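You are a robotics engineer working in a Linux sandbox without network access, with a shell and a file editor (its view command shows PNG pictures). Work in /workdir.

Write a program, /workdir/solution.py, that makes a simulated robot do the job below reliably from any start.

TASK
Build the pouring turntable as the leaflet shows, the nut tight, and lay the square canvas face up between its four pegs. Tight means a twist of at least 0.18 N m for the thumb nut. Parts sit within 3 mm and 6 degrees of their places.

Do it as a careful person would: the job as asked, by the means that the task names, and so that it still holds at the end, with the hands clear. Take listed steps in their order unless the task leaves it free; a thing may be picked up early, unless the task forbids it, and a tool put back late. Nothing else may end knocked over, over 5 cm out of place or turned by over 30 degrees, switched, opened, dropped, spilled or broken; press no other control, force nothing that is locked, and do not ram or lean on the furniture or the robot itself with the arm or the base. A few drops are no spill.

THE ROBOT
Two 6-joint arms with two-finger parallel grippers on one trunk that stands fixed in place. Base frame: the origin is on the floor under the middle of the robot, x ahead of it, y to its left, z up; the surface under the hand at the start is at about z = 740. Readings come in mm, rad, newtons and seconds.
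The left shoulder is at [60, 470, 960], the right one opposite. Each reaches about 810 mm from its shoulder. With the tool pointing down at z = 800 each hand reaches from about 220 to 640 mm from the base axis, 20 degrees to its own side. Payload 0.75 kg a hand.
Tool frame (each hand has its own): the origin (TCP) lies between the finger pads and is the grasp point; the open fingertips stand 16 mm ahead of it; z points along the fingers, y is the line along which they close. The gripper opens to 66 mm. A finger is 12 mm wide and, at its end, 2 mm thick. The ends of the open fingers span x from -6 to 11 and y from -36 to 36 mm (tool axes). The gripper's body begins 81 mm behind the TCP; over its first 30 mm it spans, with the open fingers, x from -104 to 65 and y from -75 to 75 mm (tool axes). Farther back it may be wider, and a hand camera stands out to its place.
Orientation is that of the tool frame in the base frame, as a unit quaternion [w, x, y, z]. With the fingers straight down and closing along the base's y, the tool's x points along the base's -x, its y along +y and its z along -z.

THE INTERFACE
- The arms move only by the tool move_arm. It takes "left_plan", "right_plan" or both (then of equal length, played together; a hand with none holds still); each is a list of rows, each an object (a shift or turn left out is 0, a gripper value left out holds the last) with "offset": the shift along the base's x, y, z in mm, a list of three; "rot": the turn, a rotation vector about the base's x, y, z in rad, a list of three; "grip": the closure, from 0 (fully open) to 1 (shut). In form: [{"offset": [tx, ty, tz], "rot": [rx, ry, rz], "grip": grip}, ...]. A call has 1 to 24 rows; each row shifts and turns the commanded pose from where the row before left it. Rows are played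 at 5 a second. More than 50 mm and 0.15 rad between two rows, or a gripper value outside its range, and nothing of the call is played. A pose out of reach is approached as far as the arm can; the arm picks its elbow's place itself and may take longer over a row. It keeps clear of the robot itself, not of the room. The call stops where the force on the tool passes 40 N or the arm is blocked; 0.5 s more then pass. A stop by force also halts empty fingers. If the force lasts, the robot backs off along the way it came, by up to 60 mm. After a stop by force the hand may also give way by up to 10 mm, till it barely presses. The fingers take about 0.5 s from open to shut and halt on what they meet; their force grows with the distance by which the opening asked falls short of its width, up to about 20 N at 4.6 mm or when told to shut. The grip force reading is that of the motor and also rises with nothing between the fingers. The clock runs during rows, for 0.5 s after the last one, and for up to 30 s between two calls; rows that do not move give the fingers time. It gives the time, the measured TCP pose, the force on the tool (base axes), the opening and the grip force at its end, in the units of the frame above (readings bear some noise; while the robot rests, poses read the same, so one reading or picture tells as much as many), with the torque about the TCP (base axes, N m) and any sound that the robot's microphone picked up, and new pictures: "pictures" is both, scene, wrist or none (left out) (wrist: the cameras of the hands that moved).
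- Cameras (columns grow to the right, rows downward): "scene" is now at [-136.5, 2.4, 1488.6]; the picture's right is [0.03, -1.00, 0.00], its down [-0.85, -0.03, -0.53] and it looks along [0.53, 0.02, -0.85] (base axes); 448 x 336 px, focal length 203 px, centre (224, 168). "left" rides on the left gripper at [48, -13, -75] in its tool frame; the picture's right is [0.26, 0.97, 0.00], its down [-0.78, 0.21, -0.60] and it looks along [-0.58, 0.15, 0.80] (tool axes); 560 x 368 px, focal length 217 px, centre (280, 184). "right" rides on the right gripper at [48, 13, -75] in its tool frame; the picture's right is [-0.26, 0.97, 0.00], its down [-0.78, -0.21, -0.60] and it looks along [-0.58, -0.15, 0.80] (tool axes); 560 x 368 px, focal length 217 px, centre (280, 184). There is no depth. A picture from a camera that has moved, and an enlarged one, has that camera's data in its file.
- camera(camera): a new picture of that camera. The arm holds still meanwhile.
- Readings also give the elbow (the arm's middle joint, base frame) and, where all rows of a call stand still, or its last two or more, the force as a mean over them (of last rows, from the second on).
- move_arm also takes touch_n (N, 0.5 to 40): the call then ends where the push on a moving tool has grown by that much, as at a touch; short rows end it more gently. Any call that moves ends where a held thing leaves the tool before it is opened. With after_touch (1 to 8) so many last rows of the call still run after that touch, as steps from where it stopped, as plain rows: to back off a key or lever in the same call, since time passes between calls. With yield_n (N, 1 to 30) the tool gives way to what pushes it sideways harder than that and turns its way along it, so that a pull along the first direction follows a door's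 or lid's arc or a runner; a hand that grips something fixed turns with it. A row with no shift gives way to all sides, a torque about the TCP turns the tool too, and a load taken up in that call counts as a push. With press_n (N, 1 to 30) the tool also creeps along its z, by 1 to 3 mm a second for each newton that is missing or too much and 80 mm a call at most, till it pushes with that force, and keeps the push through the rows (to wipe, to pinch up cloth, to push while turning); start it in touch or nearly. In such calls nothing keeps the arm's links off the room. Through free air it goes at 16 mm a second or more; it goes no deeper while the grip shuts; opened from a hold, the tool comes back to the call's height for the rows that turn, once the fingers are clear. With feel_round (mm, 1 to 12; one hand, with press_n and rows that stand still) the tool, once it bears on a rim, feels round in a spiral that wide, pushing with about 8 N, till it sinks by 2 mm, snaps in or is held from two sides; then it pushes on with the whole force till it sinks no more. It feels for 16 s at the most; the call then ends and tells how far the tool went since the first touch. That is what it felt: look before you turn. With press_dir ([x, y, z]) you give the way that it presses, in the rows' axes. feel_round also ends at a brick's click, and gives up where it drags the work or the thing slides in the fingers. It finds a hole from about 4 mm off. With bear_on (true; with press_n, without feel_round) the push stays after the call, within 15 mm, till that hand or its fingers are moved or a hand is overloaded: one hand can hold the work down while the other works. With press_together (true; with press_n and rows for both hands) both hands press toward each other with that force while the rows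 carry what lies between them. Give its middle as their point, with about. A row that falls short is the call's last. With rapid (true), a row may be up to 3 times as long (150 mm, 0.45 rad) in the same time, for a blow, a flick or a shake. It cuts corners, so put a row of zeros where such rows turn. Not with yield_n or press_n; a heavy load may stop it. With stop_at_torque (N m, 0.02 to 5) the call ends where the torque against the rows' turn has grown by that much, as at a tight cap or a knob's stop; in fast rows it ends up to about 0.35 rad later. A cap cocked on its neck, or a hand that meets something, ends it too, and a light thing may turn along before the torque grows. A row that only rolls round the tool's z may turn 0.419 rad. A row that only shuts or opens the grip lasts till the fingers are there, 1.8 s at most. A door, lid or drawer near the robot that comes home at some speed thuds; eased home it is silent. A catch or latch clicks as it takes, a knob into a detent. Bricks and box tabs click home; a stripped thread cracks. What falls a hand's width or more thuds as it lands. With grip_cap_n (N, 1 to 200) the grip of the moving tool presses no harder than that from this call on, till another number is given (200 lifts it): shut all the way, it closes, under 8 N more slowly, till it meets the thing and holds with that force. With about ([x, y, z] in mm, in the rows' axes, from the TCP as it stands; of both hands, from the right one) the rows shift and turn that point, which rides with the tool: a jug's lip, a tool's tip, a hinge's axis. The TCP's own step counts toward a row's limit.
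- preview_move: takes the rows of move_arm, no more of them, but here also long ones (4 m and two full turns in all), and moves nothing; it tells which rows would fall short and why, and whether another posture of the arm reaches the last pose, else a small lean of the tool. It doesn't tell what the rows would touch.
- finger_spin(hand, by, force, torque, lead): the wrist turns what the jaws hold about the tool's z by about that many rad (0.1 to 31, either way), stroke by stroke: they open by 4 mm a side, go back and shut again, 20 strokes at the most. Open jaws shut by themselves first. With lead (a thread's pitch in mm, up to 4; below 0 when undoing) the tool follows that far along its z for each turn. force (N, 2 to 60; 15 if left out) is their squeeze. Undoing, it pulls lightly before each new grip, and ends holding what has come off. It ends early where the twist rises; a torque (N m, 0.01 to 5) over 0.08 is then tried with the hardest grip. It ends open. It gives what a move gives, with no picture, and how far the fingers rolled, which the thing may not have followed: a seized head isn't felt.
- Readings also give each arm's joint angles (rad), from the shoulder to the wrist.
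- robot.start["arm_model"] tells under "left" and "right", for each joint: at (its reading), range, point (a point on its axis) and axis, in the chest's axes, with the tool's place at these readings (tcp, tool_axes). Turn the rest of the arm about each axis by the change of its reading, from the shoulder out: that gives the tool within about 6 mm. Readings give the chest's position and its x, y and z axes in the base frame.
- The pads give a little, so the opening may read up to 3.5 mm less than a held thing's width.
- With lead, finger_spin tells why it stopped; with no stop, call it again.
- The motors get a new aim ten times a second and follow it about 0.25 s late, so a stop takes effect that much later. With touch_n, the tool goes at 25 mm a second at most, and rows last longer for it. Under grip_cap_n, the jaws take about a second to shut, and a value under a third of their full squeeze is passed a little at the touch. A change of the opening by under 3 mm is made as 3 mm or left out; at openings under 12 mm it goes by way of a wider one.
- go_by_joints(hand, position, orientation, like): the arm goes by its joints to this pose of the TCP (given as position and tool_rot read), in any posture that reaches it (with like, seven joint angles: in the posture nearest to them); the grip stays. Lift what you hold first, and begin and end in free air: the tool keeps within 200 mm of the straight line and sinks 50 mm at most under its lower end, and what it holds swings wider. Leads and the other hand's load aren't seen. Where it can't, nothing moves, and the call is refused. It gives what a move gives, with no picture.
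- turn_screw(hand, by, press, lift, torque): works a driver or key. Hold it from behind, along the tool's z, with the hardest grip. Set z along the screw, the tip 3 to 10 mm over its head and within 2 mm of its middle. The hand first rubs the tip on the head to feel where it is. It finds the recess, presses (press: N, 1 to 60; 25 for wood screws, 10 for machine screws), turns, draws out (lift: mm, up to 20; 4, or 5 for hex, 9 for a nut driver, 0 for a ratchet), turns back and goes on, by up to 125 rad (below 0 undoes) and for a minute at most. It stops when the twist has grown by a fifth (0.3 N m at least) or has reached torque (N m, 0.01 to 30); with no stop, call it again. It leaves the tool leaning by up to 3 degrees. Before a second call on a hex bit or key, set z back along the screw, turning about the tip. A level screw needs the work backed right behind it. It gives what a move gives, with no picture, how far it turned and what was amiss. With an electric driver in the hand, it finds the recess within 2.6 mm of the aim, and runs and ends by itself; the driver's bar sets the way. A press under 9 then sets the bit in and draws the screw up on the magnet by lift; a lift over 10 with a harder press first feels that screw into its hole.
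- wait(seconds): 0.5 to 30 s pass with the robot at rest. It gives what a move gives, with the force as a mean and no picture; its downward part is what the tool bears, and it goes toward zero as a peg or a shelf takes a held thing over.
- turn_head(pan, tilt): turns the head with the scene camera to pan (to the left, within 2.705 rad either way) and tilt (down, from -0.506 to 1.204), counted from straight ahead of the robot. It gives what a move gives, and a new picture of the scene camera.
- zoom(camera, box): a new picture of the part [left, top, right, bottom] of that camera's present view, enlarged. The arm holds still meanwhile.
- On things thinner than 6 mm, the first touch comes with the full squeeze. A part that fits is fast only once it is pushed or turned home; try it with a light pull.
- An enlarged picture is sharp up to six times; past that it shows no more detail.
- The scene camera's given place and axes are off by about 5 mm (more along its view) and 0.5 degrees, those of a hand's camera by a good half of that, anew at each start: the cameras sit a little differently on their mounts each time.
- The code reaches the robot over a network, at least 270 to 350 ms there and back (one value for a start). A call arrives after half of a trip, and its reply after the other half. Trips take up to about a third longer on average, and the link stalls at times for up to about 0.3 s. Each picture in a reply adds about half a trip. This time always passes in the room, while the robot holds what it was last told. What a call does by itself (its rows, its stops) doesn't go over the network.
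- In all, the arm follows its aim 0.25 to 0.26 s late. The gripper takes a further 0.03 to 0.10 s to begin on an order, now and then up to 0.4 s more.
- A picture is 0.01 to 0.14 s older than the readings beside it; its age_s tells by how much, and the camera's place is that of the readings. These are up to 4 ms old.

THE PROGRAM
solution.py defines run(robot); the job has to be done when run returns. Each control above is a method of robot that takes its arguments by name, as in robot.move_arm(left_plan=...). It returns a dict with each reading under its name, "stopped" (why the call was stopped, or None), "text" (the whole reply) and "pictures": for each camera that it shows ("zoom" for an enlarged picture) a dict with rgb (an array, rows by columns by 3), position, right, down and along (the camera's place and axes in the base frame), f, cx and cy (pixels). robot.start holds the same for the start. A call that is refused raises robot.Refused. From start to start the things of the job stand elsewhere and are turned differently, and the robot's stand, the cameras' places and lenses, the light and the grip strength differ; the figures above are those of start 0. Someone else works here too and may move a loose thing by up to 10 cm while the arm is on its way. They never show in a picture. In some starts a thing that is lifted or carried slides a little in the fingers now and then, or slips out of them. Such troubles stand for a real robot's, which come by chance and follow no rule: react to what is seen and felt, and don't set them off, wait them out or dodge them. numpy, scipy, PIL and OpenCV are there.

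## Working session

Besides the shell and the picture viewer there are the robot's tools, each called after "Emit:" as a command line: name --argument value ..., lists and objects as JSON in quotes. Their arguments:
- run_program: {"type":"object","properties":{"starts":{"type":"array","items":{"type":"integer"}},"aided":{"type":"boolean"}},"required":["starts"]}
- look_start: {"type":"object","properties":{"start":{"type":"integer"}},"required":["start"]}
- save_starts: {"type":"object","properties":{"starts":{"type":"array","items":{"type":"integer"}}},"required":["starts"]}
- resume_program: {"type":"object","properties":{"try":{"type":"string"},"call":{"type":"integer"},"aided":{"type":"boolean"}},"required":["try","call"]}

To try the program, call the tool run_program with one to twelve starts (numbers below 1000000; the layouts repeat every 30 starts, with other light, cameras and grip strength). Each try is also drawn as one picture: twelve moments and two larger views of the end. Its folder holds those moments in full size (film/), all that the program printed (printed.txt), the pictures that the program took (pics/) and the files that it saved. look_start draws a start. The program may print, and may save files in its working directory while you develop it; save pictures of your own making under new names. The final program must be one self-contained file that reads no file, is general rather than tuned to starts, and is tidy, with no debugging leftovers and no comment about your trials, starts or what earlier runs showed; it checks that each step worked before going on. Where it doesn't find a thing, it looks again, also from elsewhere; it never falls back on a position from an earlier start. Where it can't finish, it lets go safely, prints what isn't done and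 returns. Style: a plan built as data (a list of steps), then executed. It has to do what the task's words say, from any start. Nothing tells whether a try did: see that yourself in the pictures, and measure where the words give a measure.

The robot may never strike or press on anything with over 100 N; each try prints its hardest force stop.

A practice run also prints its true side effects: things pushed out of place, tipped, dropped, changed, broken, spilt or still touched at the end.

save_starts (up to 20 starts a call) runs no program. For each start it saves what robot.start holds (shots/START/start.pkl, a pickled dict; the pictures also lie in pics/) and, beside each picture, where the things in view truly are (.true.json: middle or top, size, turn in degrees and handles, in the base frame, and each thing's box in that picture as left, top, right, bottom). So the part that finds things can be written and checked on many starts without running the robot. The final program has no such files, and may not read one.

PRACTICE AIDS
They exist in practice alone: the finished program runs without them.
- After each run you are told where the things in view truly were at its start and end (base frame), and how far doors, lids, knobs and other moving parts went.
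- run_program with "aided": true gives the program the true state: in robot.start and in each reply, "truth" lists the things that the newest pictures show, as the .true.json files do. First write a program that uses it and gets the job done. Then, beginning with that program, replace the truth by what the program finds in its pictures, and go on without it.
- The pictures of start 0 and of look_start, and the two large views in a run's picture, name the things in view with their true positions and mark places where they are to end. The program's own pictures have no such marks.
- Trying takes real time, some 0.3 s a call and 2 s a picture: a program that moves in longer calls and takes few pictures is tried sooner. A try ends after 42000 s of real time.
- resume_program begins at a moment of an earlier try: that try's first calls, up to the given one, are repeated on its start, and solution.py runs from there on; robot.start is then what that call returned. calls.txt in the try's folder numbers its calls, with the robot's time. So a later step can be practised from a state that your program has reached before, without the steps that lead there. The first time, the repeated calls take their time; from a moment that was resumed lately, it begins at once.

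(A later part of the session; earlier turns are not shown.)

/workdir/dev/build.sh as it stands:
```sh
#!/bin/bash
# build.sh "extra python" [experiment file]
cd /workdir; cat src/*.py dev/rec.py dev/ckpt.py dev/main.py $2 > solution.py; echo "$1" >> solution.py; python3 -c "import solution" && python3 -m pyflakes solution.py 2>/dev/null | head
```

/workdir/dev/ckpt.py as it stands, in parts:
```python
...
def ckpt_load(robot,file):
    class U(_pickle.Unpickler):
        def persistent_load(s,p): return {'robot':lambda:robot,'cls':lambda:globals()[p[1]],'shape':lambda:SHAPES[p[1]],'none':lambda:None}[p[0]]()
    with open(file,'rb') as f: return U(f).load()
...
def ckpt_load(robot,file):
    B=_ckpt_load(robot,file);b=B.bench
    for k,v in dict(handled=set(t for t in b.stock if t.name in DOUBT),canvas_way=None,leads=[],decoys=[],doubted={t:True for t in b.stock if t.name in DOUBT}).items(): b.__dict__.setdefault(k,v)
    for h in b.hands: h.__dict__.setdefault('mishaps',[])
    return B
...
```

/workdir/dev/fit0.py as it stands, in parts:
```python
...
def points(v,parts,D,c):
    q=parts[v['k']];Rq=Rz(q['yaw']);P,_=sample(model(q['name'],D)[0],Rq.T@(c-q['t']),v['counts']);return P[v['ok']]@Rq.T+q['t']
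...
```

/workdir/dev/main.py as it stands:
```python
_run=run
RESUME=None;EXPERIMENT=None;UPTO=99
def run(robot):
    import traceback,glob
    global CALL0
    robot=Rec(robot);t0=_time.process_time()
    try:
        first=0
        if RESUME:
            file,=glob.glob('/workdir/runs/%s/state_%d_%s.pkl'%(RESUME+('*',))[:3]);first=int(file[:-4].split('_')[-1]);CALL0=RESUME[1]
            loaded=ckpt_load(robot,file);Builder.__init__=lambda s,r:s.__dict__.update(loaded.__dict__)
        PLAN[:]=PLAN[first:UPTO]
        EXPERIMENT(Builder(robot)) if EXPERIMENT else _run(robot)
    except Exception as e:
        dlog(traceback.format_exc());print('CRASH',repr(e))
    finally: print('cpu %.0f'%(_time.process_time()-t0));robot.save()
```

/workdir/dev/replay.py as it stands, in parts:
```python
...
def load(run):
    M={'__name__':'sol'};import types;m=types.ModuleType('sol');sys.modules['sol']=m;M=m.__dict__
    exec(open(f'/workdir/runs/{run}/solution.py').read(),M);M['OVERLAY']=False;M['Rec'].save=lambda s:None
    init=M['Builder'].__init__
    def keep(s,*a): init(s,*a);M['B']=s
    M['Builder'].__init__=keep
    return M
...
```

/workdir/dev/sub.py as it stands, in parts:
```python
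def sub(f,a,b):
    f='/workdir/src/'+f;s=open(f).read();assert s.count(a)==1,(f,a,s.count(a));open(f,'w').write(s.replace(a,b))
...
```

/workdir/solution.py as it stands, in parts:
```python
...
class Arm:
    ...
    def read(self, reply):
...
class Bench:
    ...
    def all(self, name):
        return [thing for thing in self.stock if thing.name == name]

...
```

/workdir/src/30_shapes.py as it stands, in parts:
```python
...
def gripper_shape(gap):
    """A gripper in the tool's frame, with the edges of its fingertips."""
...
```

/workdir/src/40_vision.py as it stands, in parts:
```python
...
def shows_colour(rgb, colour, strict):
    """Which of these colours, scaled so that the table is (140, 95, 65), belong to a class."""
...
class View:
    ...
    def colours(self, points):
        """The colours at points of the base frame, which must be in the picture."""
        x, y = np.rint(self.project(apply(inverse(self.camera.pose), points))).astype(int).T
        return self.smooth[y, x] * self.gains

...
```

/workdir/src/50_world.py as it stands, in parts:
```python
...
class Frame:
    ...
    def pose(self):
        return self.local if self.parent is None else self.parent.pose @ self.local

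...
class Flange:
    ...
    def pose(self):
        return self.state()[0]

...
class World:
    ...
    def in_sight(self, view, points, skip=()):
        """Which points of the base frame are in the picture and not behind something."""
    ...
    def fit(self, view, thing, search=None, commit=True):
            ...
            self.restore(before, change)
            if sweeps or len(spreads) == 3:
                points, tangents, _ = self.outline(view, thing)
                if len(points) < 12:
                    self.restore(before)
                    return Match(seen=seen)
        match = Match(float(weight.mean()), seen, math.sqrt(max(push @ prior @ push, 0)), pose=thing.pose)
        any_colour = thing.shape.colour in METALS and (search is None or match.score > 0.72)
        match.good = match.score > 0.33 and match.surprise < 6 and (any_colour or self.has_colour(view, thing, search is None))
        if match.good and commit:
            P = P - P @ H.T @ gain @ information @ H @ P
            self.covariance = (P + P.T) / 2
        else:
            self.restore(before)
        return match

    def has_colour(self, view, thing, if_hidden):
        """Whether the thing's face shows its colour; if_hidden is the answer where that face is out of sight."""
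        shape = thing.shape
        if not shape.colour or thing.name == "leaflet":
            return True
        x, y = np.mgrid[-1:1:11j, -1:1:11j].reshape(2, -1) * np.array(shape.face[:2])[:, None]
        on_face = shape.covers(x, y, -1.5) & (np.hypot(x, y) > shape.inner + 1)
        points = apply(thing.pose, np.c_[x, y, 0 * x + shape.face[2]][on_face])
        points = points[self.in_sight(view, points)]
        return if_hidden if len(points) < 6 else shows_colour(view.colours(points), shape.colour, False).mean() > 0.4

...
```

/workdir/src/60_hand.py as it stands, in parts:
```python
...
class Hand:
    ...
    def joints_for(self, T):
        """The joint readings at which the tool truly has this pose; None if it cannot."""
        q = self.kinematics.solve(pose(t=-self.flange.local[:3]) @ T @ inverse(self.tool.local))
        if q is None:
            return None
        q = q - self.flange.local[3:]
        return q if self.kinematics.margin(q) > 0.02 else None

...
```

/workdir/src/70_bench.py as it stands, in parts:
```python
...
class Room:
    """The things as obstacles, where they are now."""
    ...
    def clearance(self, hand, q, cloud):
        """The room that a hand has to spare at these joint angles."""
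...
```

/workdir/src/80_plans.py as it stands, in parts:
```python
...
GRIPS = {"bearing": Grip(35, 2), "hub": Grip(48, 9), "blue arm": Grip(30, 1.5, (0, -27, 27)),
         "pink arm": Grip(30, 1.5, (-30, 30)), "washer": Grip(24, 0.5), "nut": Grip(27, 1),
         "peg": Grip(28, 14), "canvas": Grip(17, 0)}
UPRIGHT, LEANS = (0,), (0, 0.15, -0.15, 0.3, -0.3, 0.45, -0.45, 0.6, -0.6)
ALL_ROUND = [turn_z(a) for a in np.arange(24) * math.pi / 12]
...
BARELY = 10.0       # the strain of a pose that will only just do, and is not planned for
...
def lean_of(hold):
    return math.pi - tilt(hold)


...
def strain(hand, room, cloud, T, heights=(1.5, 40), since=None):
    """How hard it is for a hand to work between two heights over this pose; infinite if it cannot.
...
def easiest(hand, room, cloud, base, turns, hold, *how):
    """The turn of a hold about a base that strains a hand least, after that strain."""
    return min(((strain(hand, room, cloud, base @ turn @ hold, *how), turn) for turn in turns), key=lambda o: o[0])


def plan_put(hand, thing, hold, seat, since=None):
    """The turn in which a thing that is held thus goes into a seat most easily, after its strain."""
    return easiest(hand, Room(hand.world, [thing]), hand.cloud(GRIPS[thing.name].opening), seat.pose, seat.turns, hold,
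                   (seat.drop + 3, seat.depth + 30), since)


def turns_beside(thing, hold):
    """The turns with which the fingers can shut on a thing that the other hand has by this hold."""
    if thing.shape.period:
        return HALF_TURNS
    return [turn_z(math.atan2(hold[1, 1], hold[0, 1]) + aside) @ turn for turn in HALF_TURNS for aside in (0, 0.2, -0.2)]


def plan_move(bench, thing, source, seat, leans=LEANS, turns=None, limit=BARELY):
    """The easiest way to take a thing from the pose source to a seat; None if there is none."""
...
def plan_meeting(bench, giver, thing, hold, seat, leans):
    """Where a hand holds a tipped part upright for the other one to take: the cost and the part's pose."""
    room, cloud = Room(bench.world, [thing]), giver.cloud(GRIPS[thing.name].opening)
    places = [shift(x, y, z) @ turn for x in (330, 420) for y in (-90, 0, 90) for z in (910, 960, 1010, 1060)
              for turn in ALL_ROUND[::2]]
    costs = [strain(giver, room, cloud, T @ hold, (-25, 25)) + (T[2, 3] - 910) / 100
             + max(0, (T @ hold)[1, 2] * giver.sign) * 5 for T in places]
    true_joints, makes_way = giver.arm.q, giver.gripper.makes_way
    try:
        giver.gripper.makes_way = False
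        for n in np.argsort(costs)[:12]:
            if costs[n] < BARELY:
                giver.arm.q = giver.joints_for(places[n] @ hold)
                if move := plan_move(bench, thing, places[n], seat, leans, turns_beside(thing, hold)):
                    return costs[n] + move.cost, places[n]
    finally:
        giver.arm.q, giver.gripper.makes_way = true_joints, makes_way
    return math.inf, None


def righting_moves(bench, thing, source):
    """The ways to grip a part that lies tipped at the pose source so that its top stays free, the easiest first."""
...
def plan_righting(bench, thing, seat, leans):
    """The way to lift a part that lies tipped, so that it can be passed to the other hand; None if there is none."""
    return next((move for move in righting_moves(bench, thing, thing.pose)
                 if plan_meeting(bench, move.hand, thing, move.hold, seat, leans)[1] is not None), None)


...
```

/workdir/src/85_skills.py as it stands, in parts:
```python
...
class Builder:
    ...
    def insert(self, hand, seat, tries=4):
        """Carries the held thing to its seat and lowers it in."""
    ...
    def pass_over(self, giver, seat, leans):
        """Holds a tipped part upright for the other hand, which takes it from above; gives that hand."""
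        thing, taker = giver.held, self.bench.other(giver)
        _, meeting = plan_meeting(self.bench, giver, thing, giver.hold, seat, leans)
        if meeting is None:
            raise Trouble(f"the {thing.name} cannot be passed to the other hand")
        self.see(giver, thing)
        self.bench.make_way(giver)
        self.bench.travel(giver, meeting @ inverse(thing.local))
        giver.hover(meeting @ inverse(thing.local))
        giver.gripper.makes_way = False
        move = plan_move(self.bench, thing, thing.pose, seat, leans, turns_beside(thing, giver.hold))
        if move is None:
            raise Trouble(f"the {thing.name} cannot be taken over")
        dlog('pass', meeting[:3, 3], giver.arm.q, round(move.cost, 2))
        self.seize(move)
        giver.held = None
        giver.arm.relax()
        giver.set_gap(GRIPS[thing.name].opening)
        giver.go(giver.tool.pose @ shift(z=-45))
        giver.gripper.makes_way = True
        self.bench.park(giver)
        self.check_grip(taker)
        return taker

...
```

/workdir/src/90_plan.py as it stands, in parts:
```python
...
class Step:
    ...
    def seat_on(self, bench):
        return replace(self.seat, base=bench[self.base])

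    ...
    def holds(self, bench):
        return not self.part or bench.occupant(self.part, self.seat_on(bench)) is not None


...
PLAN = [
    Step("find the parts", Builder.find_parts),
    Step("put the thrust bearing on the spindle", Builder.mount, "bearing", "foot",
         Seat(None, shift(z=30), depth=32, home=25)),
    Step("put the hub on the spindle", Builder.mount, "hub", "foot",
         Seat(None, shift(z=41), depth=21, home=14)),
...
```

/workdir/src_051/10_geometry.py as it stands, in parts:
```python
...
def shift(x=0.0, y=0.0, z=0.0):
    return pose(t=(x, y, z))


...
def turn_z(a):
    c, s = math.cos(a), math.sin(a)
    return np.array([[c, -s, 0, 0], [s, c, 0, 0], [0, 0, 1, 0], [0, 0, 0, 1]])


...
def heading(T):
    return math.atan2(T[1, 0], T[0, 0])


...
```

```bash
cd /workdir && cat dev/off.py; cat > /tmp/r.py <<'E'
import sys; sys.path.insert(0,'/workdir/dev')
from replay import *
M=load('057_start73')
globals().update({k:M[k] for k in M if not k.startswith('__')})
B=ckpt_load(None,'runs/057_start73/state_679_12.pkl'); bench=B.bench
seat=PLAN[12].seat_on(bench); giver=bench.right; thing=giver.held; hold=giver.hold
print(thing.name, hold.round(2), giver.arm.q)
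room, cloud = Room(bench.world, [thing]), giver.cloud(GRIPS[thing.name].opening)
places = [shift(x, y, z) @ turn for x in (330, 420) for y in (-90, 0, 90) for z in (910, 960, 1010, 1060) for turn in ALL_ROUND[::2]]
costs = [strain(giver, room, cloud, T @ hold, (-25, 25)) + (T[2, 3] - 910) / 100 + max(0, (T @ hold)[1, 2] * giver.sign) * 5 for T in places]
giver.gripper.makes_way=False
for n in np.argsort(costs)[:40]:
    if costs[n]<BARELY:
        giver.arm.q = giver.joints_for(places[n] @ hold)
        mv=plan_move(bench, thing, places[n], seat, LEANS, turns_beside(thing, hold),limit=100)
        h=bench.left; r=Room(bench.world,[thing]); 
        tk=min(c+easiest(h,r,h.cloud(43),places[n],turns_beside(thing,hold),hd)[0] for c,hd in holds(thing,LEANS))
        pt=min(c+plan_put(h,thing,hd,seat)[0] for c,hd in holds(thing,LEANS))
        print(places[n][:3,3],round(heading(places[n]),2),round(costs[n],2),mv and round(mv.cost,2),round(tk,2),round(pt,2))
print(seat.pose[:3,3])
E
python3 /tmp/r.py
```

```text
"""off.py run... : the present code on the first scene pictures of earlier runs"""
exec(open('/workdir/dev/replay.py').read())
import importlib,time
sys.path.insert(0,'/workdir');import solution as S
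S.OVERLAY=False
for run in sys.argv[1:]:
    S.LOG.clear();r=S.Rec(Replay(run,4));B=S.Builder(r);B.bench.park=lambda h:None;t=time.time()
    R=r._r;R.i=next(i for i,(n,_,_) in enumerate(R.log) if n=='turn_head')-1;R.upto=R.i+4
    try: B.find_parts()
    except (Stop,AssertionError): pass
    print(run,'%.0fs'%(time.time()-t),'missing',[t.name for t in B.bench.missing()])
    for a,b in zip(S.LOG,S.LOG[1:]):
        if 'discover hub' in b or 'discover nut' in b or 'discover washer [' in b or 'discover peg [' in b and '744.]' not in b or 'discover peg None' in b: print('  ',a.strip() if 'merit' in a else '',b[10:170])
peg [[  0.02   0.03   1.   -12.03]
 [ -0.     1.    -0.03   0.35]
 [ -1.     0.     0.02  19.55]
 [  0.     0.     0.     1.  ]] [ 0.07 -0.25  2.08  0.    1.3   0.04]
[330. -90. 910.] 2.09 0.13 None inf 0.1
[420.   0. 910.] 1.57 0.13 13.48 13.43 0.41
[420. -90. 910.] 0.0 0.27 None inf 12.75
[330. -90. 910.] 0.0 0.27 12.49 12.44 0.4
[330.   0. 910.] 2.09 0.33 None 11.69 1.29
[420. -90. 910.] 1.57 0.35 None inf 0.09
[330.   0. 910.] 0.52 0.58 None 11.64 1.62
[330.   0. 960.] 2.09 0.62 None inf 1.01
[330.  90. 960.] 0.52 0.62 None 11.06 2.08
[420.  90. 960.] 0.52 0.62 None 11.65 inf
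[330. -90. 960.] 2.09 0.62 None inf 0.1
[420.   0. 960.] 1.57 0.63 None inf 0.16
[420.  90. 910.] 1.57 0.63 None 11.09 1.27
[420. -90. 960.] 1.57 0.63 None inf 0.09
[330.  90. 910.] 1.57 0.65 None 11.1 inf
[330.   0. 960.] 0.52 0.65 None 11.88 1.27
[420. -90. 910.] 2.09 0.65 None inf 0.09
[420.   0. 910.] 0.52 0.68 None 12.03 inf
[420.  90. 960.] 1.57 0.68 None 11.68 1.27
[420. -90. 960.] 2.09 0.72 None inf 0.09
[330.   0. 960.] 0.0 0.76 None 12.05 1.27
[420. -90. 960.] 0.0 0.77 None inf 2.55
[330. -90. 960.] 0.0 0.77 14.07 13.37 0.15
[330.  90. 960.] 1.57 0.81 None 11.1 inf
[420.   0. 960.] 0.52 0.83 None 12.42 inf
[420.   0. 960.] 0.0 0.83 None 12.45 inf
[330.   0. 910.] 1.57 0.94 None 11.68 1.28
[330.  90. 910.] 2.09 0.95 None 11.13 inf
[330.  90. 960.] 2.09 1.03 None 11.13 inf
[330.   0. 960.] 1.57 1.03 None 12.57 1.27
[330. -90. 910.] 2.62 1.07 None inf 0.12
[ 420.  -90. 1010.] 2.09 1.11 None inf 0.09
[ 330.    0. 1010.] 2.09 1.11 None inf 0.98
[ 330.   90. 1010.] 0.52 1.11 13.93 11.32 1.17
[ 420.   90. 1010.] 1.57 1.12 12.57 12.48 0.69
[ 330.  -90. 1010.] 2.09 1.12 None inf 0.1
[ 420.   90. 1010.] 0.52 1.12 None 12.03 inf
[ 420.    0. 1010.] 1.57 1.12 None inf 0.12
[ 420.  -90. 1010.] 1.57 1.12 None inf 0.09
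[ 330.    0. 1010.] 0.52 1.12 24.77 12.12 0.98
[324.78  -4.28 811.7 ]
```

```bash
cd /workdir && cat >> /tmp/r.py <<'E'
T=shift(420,0,910)@turn_z(1.57)
giver.arm.q = giver.joints_for(T @ hold); print('gap',giver.arm.gap)
for gap in (giver.arm.gap,28,30):
  giver.gripper.shape=gripper_shape(gap)
  for c,hd in holds(thing,LEANS):
    out=[]
    for t in turns_beside(thing,hold):
        q=h.joints_for(shift(z=1.5)@T@t@hd)
        out.append(None if q is None else round(float(r.clearance(h,q,h.cloud(43))),1))
    print(gap,round(lean_of(hd),2),out)
E
python3 /tmp/r.py | tail -29; sed -n 175,233p src/30_shapes.py
```

```text
[324.78  -4.28 811.7 ]
gap 26.1
26.1 0.0 [None, None, None, None, None, None]
26.1 0.15 [-11.8, None, -14.2, None, None, None]
26.1 0.15 [None, None, None, None, None, -6.7]
26.1 0.3 [-16.9, -19.6, -18.2, None, None, None]
26.1 0.3 [None, None, None, -1.6, -1.7, -3.9]
26.1 0.45 [-22.6, -21.2, -15.1, None, None, None]
26.1 0.45 [None, None, None, -10.9, -10.0, -10.7]
26.1 0.6 [-22.5, -23.7, -18.2, None, None, None]
26.1 0.6 [None, None, None, -15.8, -15.1, -14.4]
28 0.0 [None, None, None, None, None, None]
28 0.15 [-12.7, None, -13.2, None, None, None]
28 0.15 [None, None, None, None, None, -5.8]
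28 0.3 [-16.0, -20.3, -17.4, None, None, None]
28 0.3 [None, None, None, -1.6, -1.7, -3.9]
28 0.45 [-23.5, -22.1, -16.0, None, None, None]
28 0.45 [None, None, None, -10.0, -10.9, -11.5]
28 0.6 [-23.4, -23.7, -17.3, None, None, None]
28 0.6 [None, None, None, -14.9, -14.1, -14.4]
30 0.0 [None, None, None, None, None, None]
30 0.15 [-13.4, None, -12.2, None, None, None]
30 0.15 [None, None, None, None, None, -4.8]
30 0.3 [-15.0, -21.2, -16.4, None, None, None]
30 0.3 [None, None, None, -2.1, -1.7, -3.9]
30 0.45 [-24.4, -22.4, -16.9, None, None, None]
30 0.45 [None, None, None, -9.0, -11.1, -12.5]
30 0.6 [-24.3, -23.7, -16.4, None, None, None]
30 0.6 [None, None, None, -13.9, -13.1, -14.4]

def gripper_shape(gap):
    """A gripper in the tool's frame, with the edges of its fingertips."""
    edges = []
    solids = [box(-33, 33, -75, 75, -115, -81), box(38, 63, -25, 25, -100, -86),
              box(-104, -45, -26, 26, -165, -98), box(-40, 40, -40, 40, -235, -115)]
    for s in (-1, 1):
        y = gap / 2
        inner, outer = np.array([-2.5, s * y, 16]), np.array([7.2, s * (y + 1.5), 16])
        edges += [Line(inner, (7.2, s * y, 16)),
                  Line(inner, inner + 25 * np.array([-0.34, s * 0.095, -1])),
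                  Line(outer, outer + 25 * np.array([0.2, s * 0.435, -1]))]
        solids.append(Convex([(0, 0, 1, 16), (0, 0, -1, 80), (0, -s, 0, -y),
                              (0, s, 0.435, y + 1.5 + 0.435 * 16),
                              (-1, 0, 0.34, 2.5 + 0.34 * 16), (1, 0, 0.2, 7.2 + 0.2 * 16)]))
        solids.append(box(0, 30, *sorted((s * (y + 10), s * (y + 45))), -81, -49))
    return Shape(edges, solids, face=(110, 110, 0), height=235)


def lattice(*ranges):
    """Points on the surface of a box that is given as (from, to, count) for each axis."""
    points = np.stack(np.meshgrid(*(np.linspace(*r) for r in ranges)), -1).reshape(-1, 3)
    return points[((points == points.min(0)) | (points == points.max(0))).any(1)]


def finger_points(gap):
    sections = []
    for back, s in itertools.product((0, 4, 9, 15, 22, 30, 39, 49, 60, 72, 85), (-1, 1)):
        wide = min(back, 64)
        sections.append(lattice((-2.7 - 0.34 * wide, 7.4 + 0.2 * wide + 8 * (back > 60), 4),
                                (s * gap / 2, s * (gap / 2 + 2 + 0.435 * wide), 2 if back < 20 else 3),
                                (16 - back, 16 - back, 1)))
    return np.vstack(sections)


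def body_points(side):
    """The gripper's rail, its two cameras and the wrist, in the tool's frame."""
    y = -13 if side == "left" else 13
    return np.vstack([lattice((-33, 33, 5), (-75, 75, 11), (-115, -81, 3)),
                      lattice((38, 63, 3), (y - 12, y + 12, 3), (-92, -66, 3)),
                      lattice((-104, -45, 5), (-26, 26, 4), (-165, -98, 4)),
                      lattice((-40, 40, 4), (-40, 40, 4), (-235, -115, 6))])


def shape_points(shape):
    """Points all over a thing's edges."""
    counts = [max(4, int(edge.length / 9)) for edge in shape.edges]
    points = np.vstack([edge.sample((np.arange(n) + 0.5) / n, (1e3, 0, 0))[0]
                        for edge, n in zip(shape.edges, counts)])
    top = points[points[:, 2] == shape.face[2]]
    return np.vstack([points, top * [1, 1, 0]]) if len(shape.solids) == 1 else points


def lying(shape, angle):
    """The pose of a thing that lies tipped by this angle, with its body over the origin."""
    rise = shape.face[0] * math.sin(angle) + (shape.face[2] - shape.middle) * abs(math.cos(angle))
    return shift(z=rise) @ turn_y(angle) @ shift(z=-shape.middle)
```

```bash
cd /workdir && python3 - <<'E'
exec(open('/workdir/dev/sub.py').read())
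sub('80_plans.py','''    true_joints, makes_way = giver.arm.q, giver.gripper.makes_way
    try:
        giver.gripper.makes_way = False
        for n in np.argsort(costs)[:12]:
            if costs[n] < BARELY:
                giver.arm.q = giver.joints_for(places[n] @ hold)
                if move := plan_move(bench, thing, places[n], seat, leans, turns_beside(thing, hold)):
                    return costs[n] + move.cost, places[n]
    finally:
        giver.arm.q, giver.gripper.makes_way = true_joints, makes_way
    return math.inf, None
''','''    as_it_is, least, meeting = (giver.arm.q, giver.gripper.makes_way, giver.gripper.shape), 2 * BARELY, None
    try:
        giver.gripper.makes_way, giver.gripper.shape = False, gripper_shape(GRIPS[thing.name].width - 2)
        for n in np.argsort(costs)[:12]:
            if costs[n] < BARELY <= least:
                giver.arm.q = giver.joints_for(places[n] @ hold)
                if move := plan_move(bench, thing, places[n], seat, leans, turns_beside(thing, hold), least - costs[n]):
                    least, meeting = costs[n] + move.cost, places[n]
    finally:
        giver.arm.q, giver.gripper.makes_way, giver.gripper.shape = as_it_is
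    return least, meeting
''')
sub('80_plans.py','''    return next((move for move in righting_moves(bench, thing, thing.pose)
                 if plan_meeting(bench, move.hand, thing, move.hold, seat, leans)[1] is not None), None)
''','''    least, best = 2 * BARELY, None
    for move in righting_moves(bench, thing, thing.pose):
        if least >= BARELY:
            cost, _ = plan_meeting(bench, move.hand, thing, move.hold, seat, leans)
            least, best = (cost, move) if cost < least - 1 else (least, best)
    return best
''')
sub('85_skills.py','''        move = plan_move(self.bench, thing, thing.pose, seat, leans, turns_beside(thing, giver.hold))
''','''        move = plan_move(self.bench, thing, thing.pose, seat, leans, turns_beside(thing, giver.hold), 2 * BARELY)
''')
E
dev/build.sh "RESUME=('057_start73',652)"; cat > /tmp/r.py <<'E'
import sys,time; sys.path.insert(0,'/workdir')
import solution as S
from solution import *
B=ckpt_load(None,'runs/057_start73/state_700_12.pkl'); bench=B.bench
seat=PLAN[12].seat_on(bench); thing=[t for t in bench.all('peg') if t.parent is None][0]
for mv in righting_moves(bench,thing,thing.pose):
    t=time.time(); c,m=plan_meeting(bench,mv.hand,thing,mv.hold,seat,LEANS)
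    print(mv.hand.side,round(mv.cost,2),round(lean_of(mv.hold),2),mv.hold[:3,0].round(2),round(c,2),None if m is None else m[:3,3],'%.1fs'%(time.time()-t))
E
python3 /tmp/r.py
```

```text
right 1.15 1.59 [ 0.02 -0.   -1.  ] 12.64 [330. -90. 910.] 0.6s
```

Emit:
resume_program --try "runs/057_start73" --call 652 --aided true

```text
start 73: the program ran to its end; ended at 1571 s after 245 calls; force stops 0; side effects: none; picture: runs/058_start73/film.png
truly, at the start (base frame, mm): spindle foot middle [465.0, 104.0, 771.0], turned 169.0 degrees; turntable hub middle [285.0, 132.0, 765.0], turned 19.0 degrees; blue cross arm middle [287.0, -177.0, 747.0], turned -88.0 degrees; pink cross arm middle [204.0, -212.0, 747.0], turned -92.0 degrees; steel washer middle [469.0, -90.0, 757.0], turned -113.0 degrees; canvas peg middle [355.0, -42.0, 763.0], turned -88.0 degrees; canvas peg middle [356.0, -97.0, 763.0], turned -88.0 degrees; canvas peg middle [358.0, -152.0, 763.0], turned -88.0 degrees; canvas peg middle [320.0, -403.0, 759.0], turned -130.0 degrees; square blank canvas middle [422.0, 315.0, 788.0], turned -88.0 degrees; thumb nut middle [435.0, -151.0, 753.0], turned 164.0 degrees; peg block middle [357.0, -124.0, 748.0], turned -88.0 degrees; washer board middle [457.0, -118.0, 748.0], turned -113.0 degrees; canvas stand block middle [422.0, 315.0, 760.0], turned -88.0 degrees; leaflet middle [668.0, 5.0, 873.0], turned -88.0 degrees
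truly, at the end (base frame, mm): spindle foot middle [294.0, 71.0, 771.0], turned 171.0 degrees; turntable hub middle [294.0, 71.0, 806.0], turned -91.0 degrees; blue cross arm middle [295.0, 72.0, 816.0], turned 25.0 degrees; pink cross arm middle [295.0, 72.0, 816.0], turned 115.0 degrees; canvas peg middle [260.0, 146.0, 830.0], turned -108.0 degrees; canvas peg middle [220.0, 37.0, 830.0], turned -65.0 degrees; canvas peg middle [369.0, 107.0, 830.0], turned -154.0 degrees; canvas peg middle [329.0, 0.0, 840.0], turned 116.0 degrees; square blank canvas middle [422.0, 315.0, 788.0], turned -88.0 degrees; thumb nut middle [294.0, 71.0, 830.0], turned -24.0 degrees; canvas stand block middle [422.0, 315.0, 760.0], turned -88.0 degrees; peg block middle [355.0, -126.0, 748.0], turned -89.0 degrees; washer board middle [457.0, -118.0, 748.0], turned -113.0 degrees
Trying to put a peg into the second hole of the pink arm: no peg is to be found.
Trying to put a peg into the second hole of the pink arm: no peg is to be found.
Trying to put a peg into the second hole of the pink arm: the peg does not go into its place.
Trying to put a peg into the second hole of the pink arm: the peg is not where it should be.
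Trying to put a peg into the second hole of the pink arm: no peg is to be found.
Trying to put a peg into the second hole of the pink arm: no peg is to be found.
Not done: put a peg into the second hole of the pink arm; lay the canvas between the pegs
cpu 80
```

```bash
cd /workdir; cut -c1-220 runs/058_start73/log.txt | head -120
```

```text
== put a peg into the second hole of the pink arm peg
#4 pic1 right: 
  discover peg None  (0, 0):0.35 (0, 1):0.29 (0, 2):0.61! (0, 3):0.34!
!! TROUBLE no peg is to be found
== recover
#14 pic6 scene: foot 0.68/1.0(1.8,0.2,-0.3)
#14 pic6 scene: foot 0.65/1.0(1.8,0.3,-0.3)
#14 pic6 scene: 
  merit 0.56 tilt 0
  discover peg [ 391. -375.  740.] (-3.6,0.9,5.0) (0, 0):0.56 (0, 1):0.45 (0, 2):0.58! (0, 3):0.51!
== put a peg into the second hole of the pink arm peg
#16 pic7 right: 
  discover peg None  (0, 0):0.32! (0, 1):0.35 (0, 2):0.61! (0, 3):0.36!
!! TROUBLE no peg is to be found
== recover
#25 pic12 scene: foot 0.68/0.9(1.7,0.2,-0.3)
#25 pic12 scene: foot 0.65/1.0(1.7,0.3,-0.3)
#25 pic12 scene: 
  merit 0.44 tilt 90
  discover peg [ 414. -371.  754.] (0.3,-0.1,-0.1) (0, 0):0.29 (0, 1):0.44 (0, 2):0.44 (0, 3):0.48!
== put a peg into the second hole of the pink arm peg
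#27 pic13 right: 
  merit 0.41 tilt 90
  discover peg [ 412. -372.  754.] (-1.3,-0.5,0.4) (0, 0):0.30! (0, 1):0.34 (0, 2):0.61! (0, 3):0.34!
move peg right 0.39 lean 1.84
#31 pic15 right: *peg 0.50/0.9(-1.5,-0.3,0.2)
#35 pic16 right: *peg 0.49/0.5(-1.5,-0.4,0.1)
   left [ 0.52  0.42 -0.22]
#42 pic17 right: *peg 0.40/0.6(-2.2,-0.7,-0.4)
pass [330.   0. 960.] [0.73 0.63 1.9  2.23 1.46 0.47] 2.44
#48 pic18 left: foot 0.59/1.5(1.7,-0.2,-0.3), *peg 0.46/1.2(0.0,0.4,3.5)
#52 pic19 left: foot 0.60/0.4(1.7,-0.2,-0.3), *peg 0.51/1.3(0.2,0.3,2.9)
   left [ 0.7  -0.18  0.19]
#65 pic20 left: *foot 0.58/0.7(1.8,-0.3,-0.3), *pink arm 0.73/0.7(1.1,0.4,0.1), *peg 0.49/1.7(0.8,0.0,3.1)
#67 pic21 left: *foot 0.60/0.8(1.9,-0.3,-0.3), *pink arm 0.77/1.5(1.1,0.5,0.0), *peg 0.48/0.3(1.5,0.2,3.1)
   lower 1 | 9.4 e1.1 F3 | 7.8 e1.4 F2 | 7.4 e1.4 F5 | 6.1 e2.3 F9
#80 pic22 left: *foot 0.61/0.7(2.0,0.6,-0.3), *pink arm 0.78/0.5(1.9,-0.3,-0.7), *peg 0.54/0.6(1.6,0.5,2.0)
   entered [ 0.83 -0.52 11.19] tilt 0.09 rotor 0.054
#82 pic23 left: *foot 0.56/1.0(2.0,0.7,-0.4), *pink arm! 0.00/0.0(1.3,-0.1,-0.0), *peg 0.50/0.6(0.8,0.2,2.4)
#86 pic24 left: *foot 0.56/1.5(2.1,0.6,-0.4), *pink arm 0.80/0.4(1.5,-0.1,0.1), *peg 0.49/0.4(0.9,-0.6,4.3)
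   lower 1 | 12.2 e1.0 F3 | 10.8 e0.7 F3 | 10.1 e0.6 F4 | 8.3 e1.3 F5 | 7.6 e1.5 F7
   felt [0.55 1.52 7.4 ]
   lower 1 | 7.3 e2.6 F3
#102 pic25 left: *foot 0.52/1.7(2.0,0.7,-0.4), *pink arm 0.51/1.5(1.2,0.0,0.0), *peg 0.51/0.4(1.3,0.2,1.3)
#105 pic26 left: *foot 0.60/0.6(2.0,0.7,-0.4), *pink arm 0.78/1.0(1.1,0.1,0.0), *peg 0.48/0.5(1.0,-0.2,3.0)
   lower 1 | 12.1 e0.3 F4
   felt [2.11 5.26 7.72]
   lower 1 | 7.2 e5.6 F4 | 7.4 e5.6 F5
#116 pic27 left: blue arm 0.71/3.6, *foot 0.56/0.7(2.0,0.7,-0.4), *pink arm! 0.00/0.0(1.2,0.1,0.0), *peg 0.45/0.2(1.3,-0.4,2.8)
#120 pic28 left: *foot 0.59/0.9(2.1,0.7,-0.4), *pink arm 0.73/0.7(1.3,0.2,-0.0), *peg 0.50/0.2(1.4,-0.6,3.4)
   lower 1 | 12.9 e0.9 F3 | 11.2 e0.6 F4 | 10.7 e0.8 F4 | 9.2 e1.2 F4 | 8.2 e0.6 F6
   felt [0.81 3.84 7.59]
   lower 1 | 7.5 e4.1 F3
!! TROUBLE the peg does not go into its place
== recover
   lower 2 | 22.1 e1.1 F2 | 18.4 e1.6 F2 | 15.3 e1.2 F2 | 15.2 e1.0 F2 | 13.7 e0.5 F4 | 9.8 e0.8 F3 | 5.4 e2.8 F3 | 3.8 e0.4 F2 | 2.2 e0.2 F4 | 2.2 e1.1 F7
#156 pic32 scene: foot 0.69/0.7(2.1,0.7,-0.4)
#156 pic32 scene: foot 0.66/1.1(2.1,0.7,-0.4)
#156 pic32 scene: 
  merit 0.62 tilt 0
  discover peg [445.  27. 740.] (3.9,-0.5,-0.0) (0, 0):0.62 (0, 1):0.48 (0, 2):0.47! (0, 3):0.53!
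== put a peg into the second hole of the pink arm peg
#159 pic33 left: 
  merit 0.59 tilt 0
  discover peg [443.  27. 741.] (2.5,-1.3,0.5) (0, 0):0.59 (0, 1):0.37 (0, 2):0.31 (0, 3):0.37!
move peg left 0.91 lean 0.3
#163 pic35 left: *peg 0.58/1.5(2.2,-1.4,0.6)
#167 pic36 left: *peg 0.57/0.8(2.1,-1.6,0.6)
   left [-0.2  -0.69  2.39]
#176 pic37 left: *foot! 0.00/0.0(2.0,0.7,-0.6), *pink arm 0.75/1.4(1.0,-0.1,-0.3), *peg 0.40/1.7(1.8,-1.2,1.2)
#179 pic38 left: *foot! 0.00/0.0(2.0,0.7,-0.6), *pink arm 0.74/1.0(1.1,-0.1,-0.3), *peg 0.38/0.6(1.8,-1.1,0.4)
   lower 3 | 12.6 e0.7 F3 | 12.1 e0.6 F3 | 10.3 e1.1 F4 | 9.6 e1.3 F5 | 8.9 e1.8 F4 | 8.6 e1.9 F7
   felt [  0.97 -10.25   7.39]
   lower 3 | 6.9 e7.5 F5 | 6.6 e5.9 F8
#196 pic39 left: *foot! 0.00/0.0(1.9,0.7,-0.6), *pink arm 0.67/3.5(1.9,-0.0,-0.3), *peg 0.38/3.3(2.1,-1.7,0.7)
#199 pic40 left: *foot! 0.00/0.0(1.9,0.7,-0.6), *pink arm 0.73/1.1(1.8,-0.2,-0.3), *peg 0.38/1.1(2.4,-0.9,1.1)
   lower 1 | 13.8 e1.7 F2 | 12.0 e1.7 F2 | 10.8 e2.4 F3 | 9.6 e1.5 F4 | 8.6 e1.9 F4 | 8.2 e1.9 F7
   felt [ 0.92 -3.62  7.47]
   lower 1 | 7.1 e2.9 F4 | 6.1 e3.1 F8
#216 pic41 left: *foot! 0.00/0.0(1.9,0.7,-0.6), *pink arm 0.71/2.6(1.0,-0.5,-1.1), *peg! 0.33/1.7(2.4,-1.2,1.5)
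#217 pic42 left: *foot! 0.00/0.0(1.9,0.6,-0.6), *pink arm 0.72/1.1(1.2,-1.2,-0.6), *peg! 0.25/1.6(2.4,-1.1,1.3)
!! TROUBLE the peg is not where it should be
== recover
#227 pic46 scene: foot 0.68/0.8(1.9,0.6,-0.6)
#227 pic46 scene: foot 0.66/1.0(1.8,0.7,-0.6)
#227 pic46 scene: 
  merit 0.59 tilt 0
  discover peg [329.   1. 823.] (0.4,0.5,2.4) (0, 0):0.49 (0, 1):0.44 (0, 2):0.43 (0, 3):0.53! (83, 0):0.59 (83, 1):0.46 (83, 2):0.51! (83, 3):0.51!
== put a peg into the second hole of the pink arm peg
#230 pic47 right: *foot 0.69/0.6(2.0,0.7,-0.6), *pink arm 0.80/0.7(1.1,0.4,0.4)
#231 pic48 right: *peg 0.39/1.4(1.1,1.0,2.1)
   gauge peg [0. 0. 0. 0. 0.] NONE peg:[260, 146, 830] y-108 t0 peg:[220, 37, 830] y-65 t1 peg:[369, 107, 830] y-154 t0 peg:[329, 0, 840] y116 t171
  discover peg None  (0, 0):0.12 (0, 1):0.15 (0, 2):0.26! (0, 3):0.15! (83, 0):0.40 (83, 1):0.12! (83, 2):0.07! (83, 3):0.12!
!! TROUBLE no peg is to be found
== recover
#238 pic52 scene: foot 0.68/0.8(1.9,0.8,-0.6)
#238 pic52 scene: foot 0.66/1.0(1.8,0.8,-0.6)
#238 pic52 scene: 
  merit 0.59 tilt 0
  discover peg [329.   1. 823.] (0.4,0.5,2.4) (0, 0):0.49 (0, 1):0.35! (0, 2):0.43 (0, 3):0.40! (83, 0):0.59 (83, 1):0.48 (83, 2):0.51! (83, 3):0.52!
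== put a peg into the second hole of the pink arm peg
#241 pic53 left: *foot 0.69/0.5(1.8,0.9,-0.6), *pink arm 0.74/1.3(0.9,0.5,0.3)
#242 pic54 left: foot 0.45/0.5(1.8,0.9,-0.7), *peg! 0.29/1.5(0.7,1.0,2.0)
   gauge peg [0. 0. 0. 0. 0.] NONE peg:[260, 146, 830] y-108 t0 peg:[220, 37, 830] y-65 t1 peg:[369, 107, 830] y-154 t0 peg:[329, 0, 840] y116 t171
  discover peg None  (0, 0):0.12 (0, 1):0.13 (0, 2):0.20! (0, 3):0.13! (83, 0):0.29! (83, 1):0.11! (83, 2):0.06! (83, 3):0.14!
!! TROUBLE no peg is to be found
```

```bash
cd /workdir && python3 - <<'E'
exec(open('/workdir/dev/sub.py').read())
sub('50_world.py','''self.has_colour(view, thing, search is None))''','''self.has_colour(view, thing, search is not None))''')
sub('50_world.py','''    def has_colour(self, view, thing, if_hidden):
        """Whether the thing's face shows its colour; if_hidden is the answer where that face is out of sight."""
''','''    def has_colour(self, view, thing, sought):
        """Whether a thing shows its colour. One that is merely followed passes if its face is out of sight."""
''')
sub('50_world.py','''        points = points[self.in_sight(view, points)]
        return if_hidden if len(points) < 6 else shows_colour(view.colours(points), shape.colour, False).mean() > 0.4''',
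'''        seen = self.in_sight(view, points)
        if sought and seen.sum() < 6:
            seen = self.in_sight(view, points, [thing])
        return not sought if seen.sum() < 6 else shows_colour(view.colours(points[seen]), shape.colour, False).mean() > 0.4''')
E
dev/build.sh "RESUME=('057_start73',652)"
```

```text
(no output)
```

Emit:
resume_program --try "runs/057_start73" --call 652 --aided true

```text
start 73: the program ran to its end; ended at 1265 s after 106 calls; force stops 0; side effects: none; picture: runs/059_start73/film.png
truly, at the start (base frame, mm): spindle foot middle [465.0, 104.0, 771.0], turned 169.0 degrees; turntable hub middle [285.0, 132.0, 765.0], turned 19.0 degrees; blue cross arm middle [287.0, -177.0, 747.0], turned -88.0 degrees; pink cross arm middle [204.0, -212.0, 747.0], turned -92.0 degrees; steel washer middle [469.0, -90.0, 757.0], turned -113.0 degrees; canvas peg middle [355.0, -42.0, 763.0], turned -88.0 degrees; canvas peg middle [356.0, -97.0, 763.0], turned -88.0 degrees; canvas peg middle [358.0, -152.0, 763.0], turned -88.0 degrees; canvas peg middle [320.0, -403.0, 759.0], turned -130.0 degrees; square blank canvas middle [422.0, 315.0, 788.0], turned -88.0 degrees; thumb nut middle [435.0, -151.0, 753.0], turned 164.0 degrees; peg block middle [357.0, -124.0, 748.0], turned -88.0 degrees; washer board middle [457.0, -118.0, 748.0], turned -113.0 degrees; canvas stand block middle [422.0, 315.0, 760.0], turned -88.0 degrees; leaflet middle [668.0, 5.0, 873.0], turned -88.0 degrees
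truly, at the end (base frame, mm): spindle foot middle [294.0, 72.0, 771.0], turned 171.0 degrees; thrust bearing middle [295.0, 72.0, 775.0], turned -102.0 degrees; turntable hub middle [295.0, 72.0, 806.0], turned -98.0 degrees; blue cross arm middle [295.0, 73.0, 816.0], turned 18.0 degrees; pink cross arm middle [295.0, 73.0, 816.0], turned 108.0 degrees; canvas peg middle [269.0, 150.0, 830.0], turned -115.0 degrees; canvas peg middle [217.0, 47.0, 830.0], turned -73.0 degrees; canvas peg middle [373.0, 97.0, 830.0], turned -162.0 degrees; canvas peg middle [321.0, -5.0, 830.0], turned -173.0 degrees; square blank canvas middle [296.0, 72.0, 844.0], turned -162.0 degrees; canvas stand block middle [422.0, 315.0, 760.0], turned -88.0 degrees; peg block middle [355.0, -126.0, 748.0], turned -89.0 degrees; washer board middle [457.0, -118.0, 748.0], turned -113.0 degrees
The turntable is built and the canvas lies on it.
cpu 18
```

```bash
cd /workdir && dev/build.sh "" && cp -r src src_059
```

```text
(no output)
```

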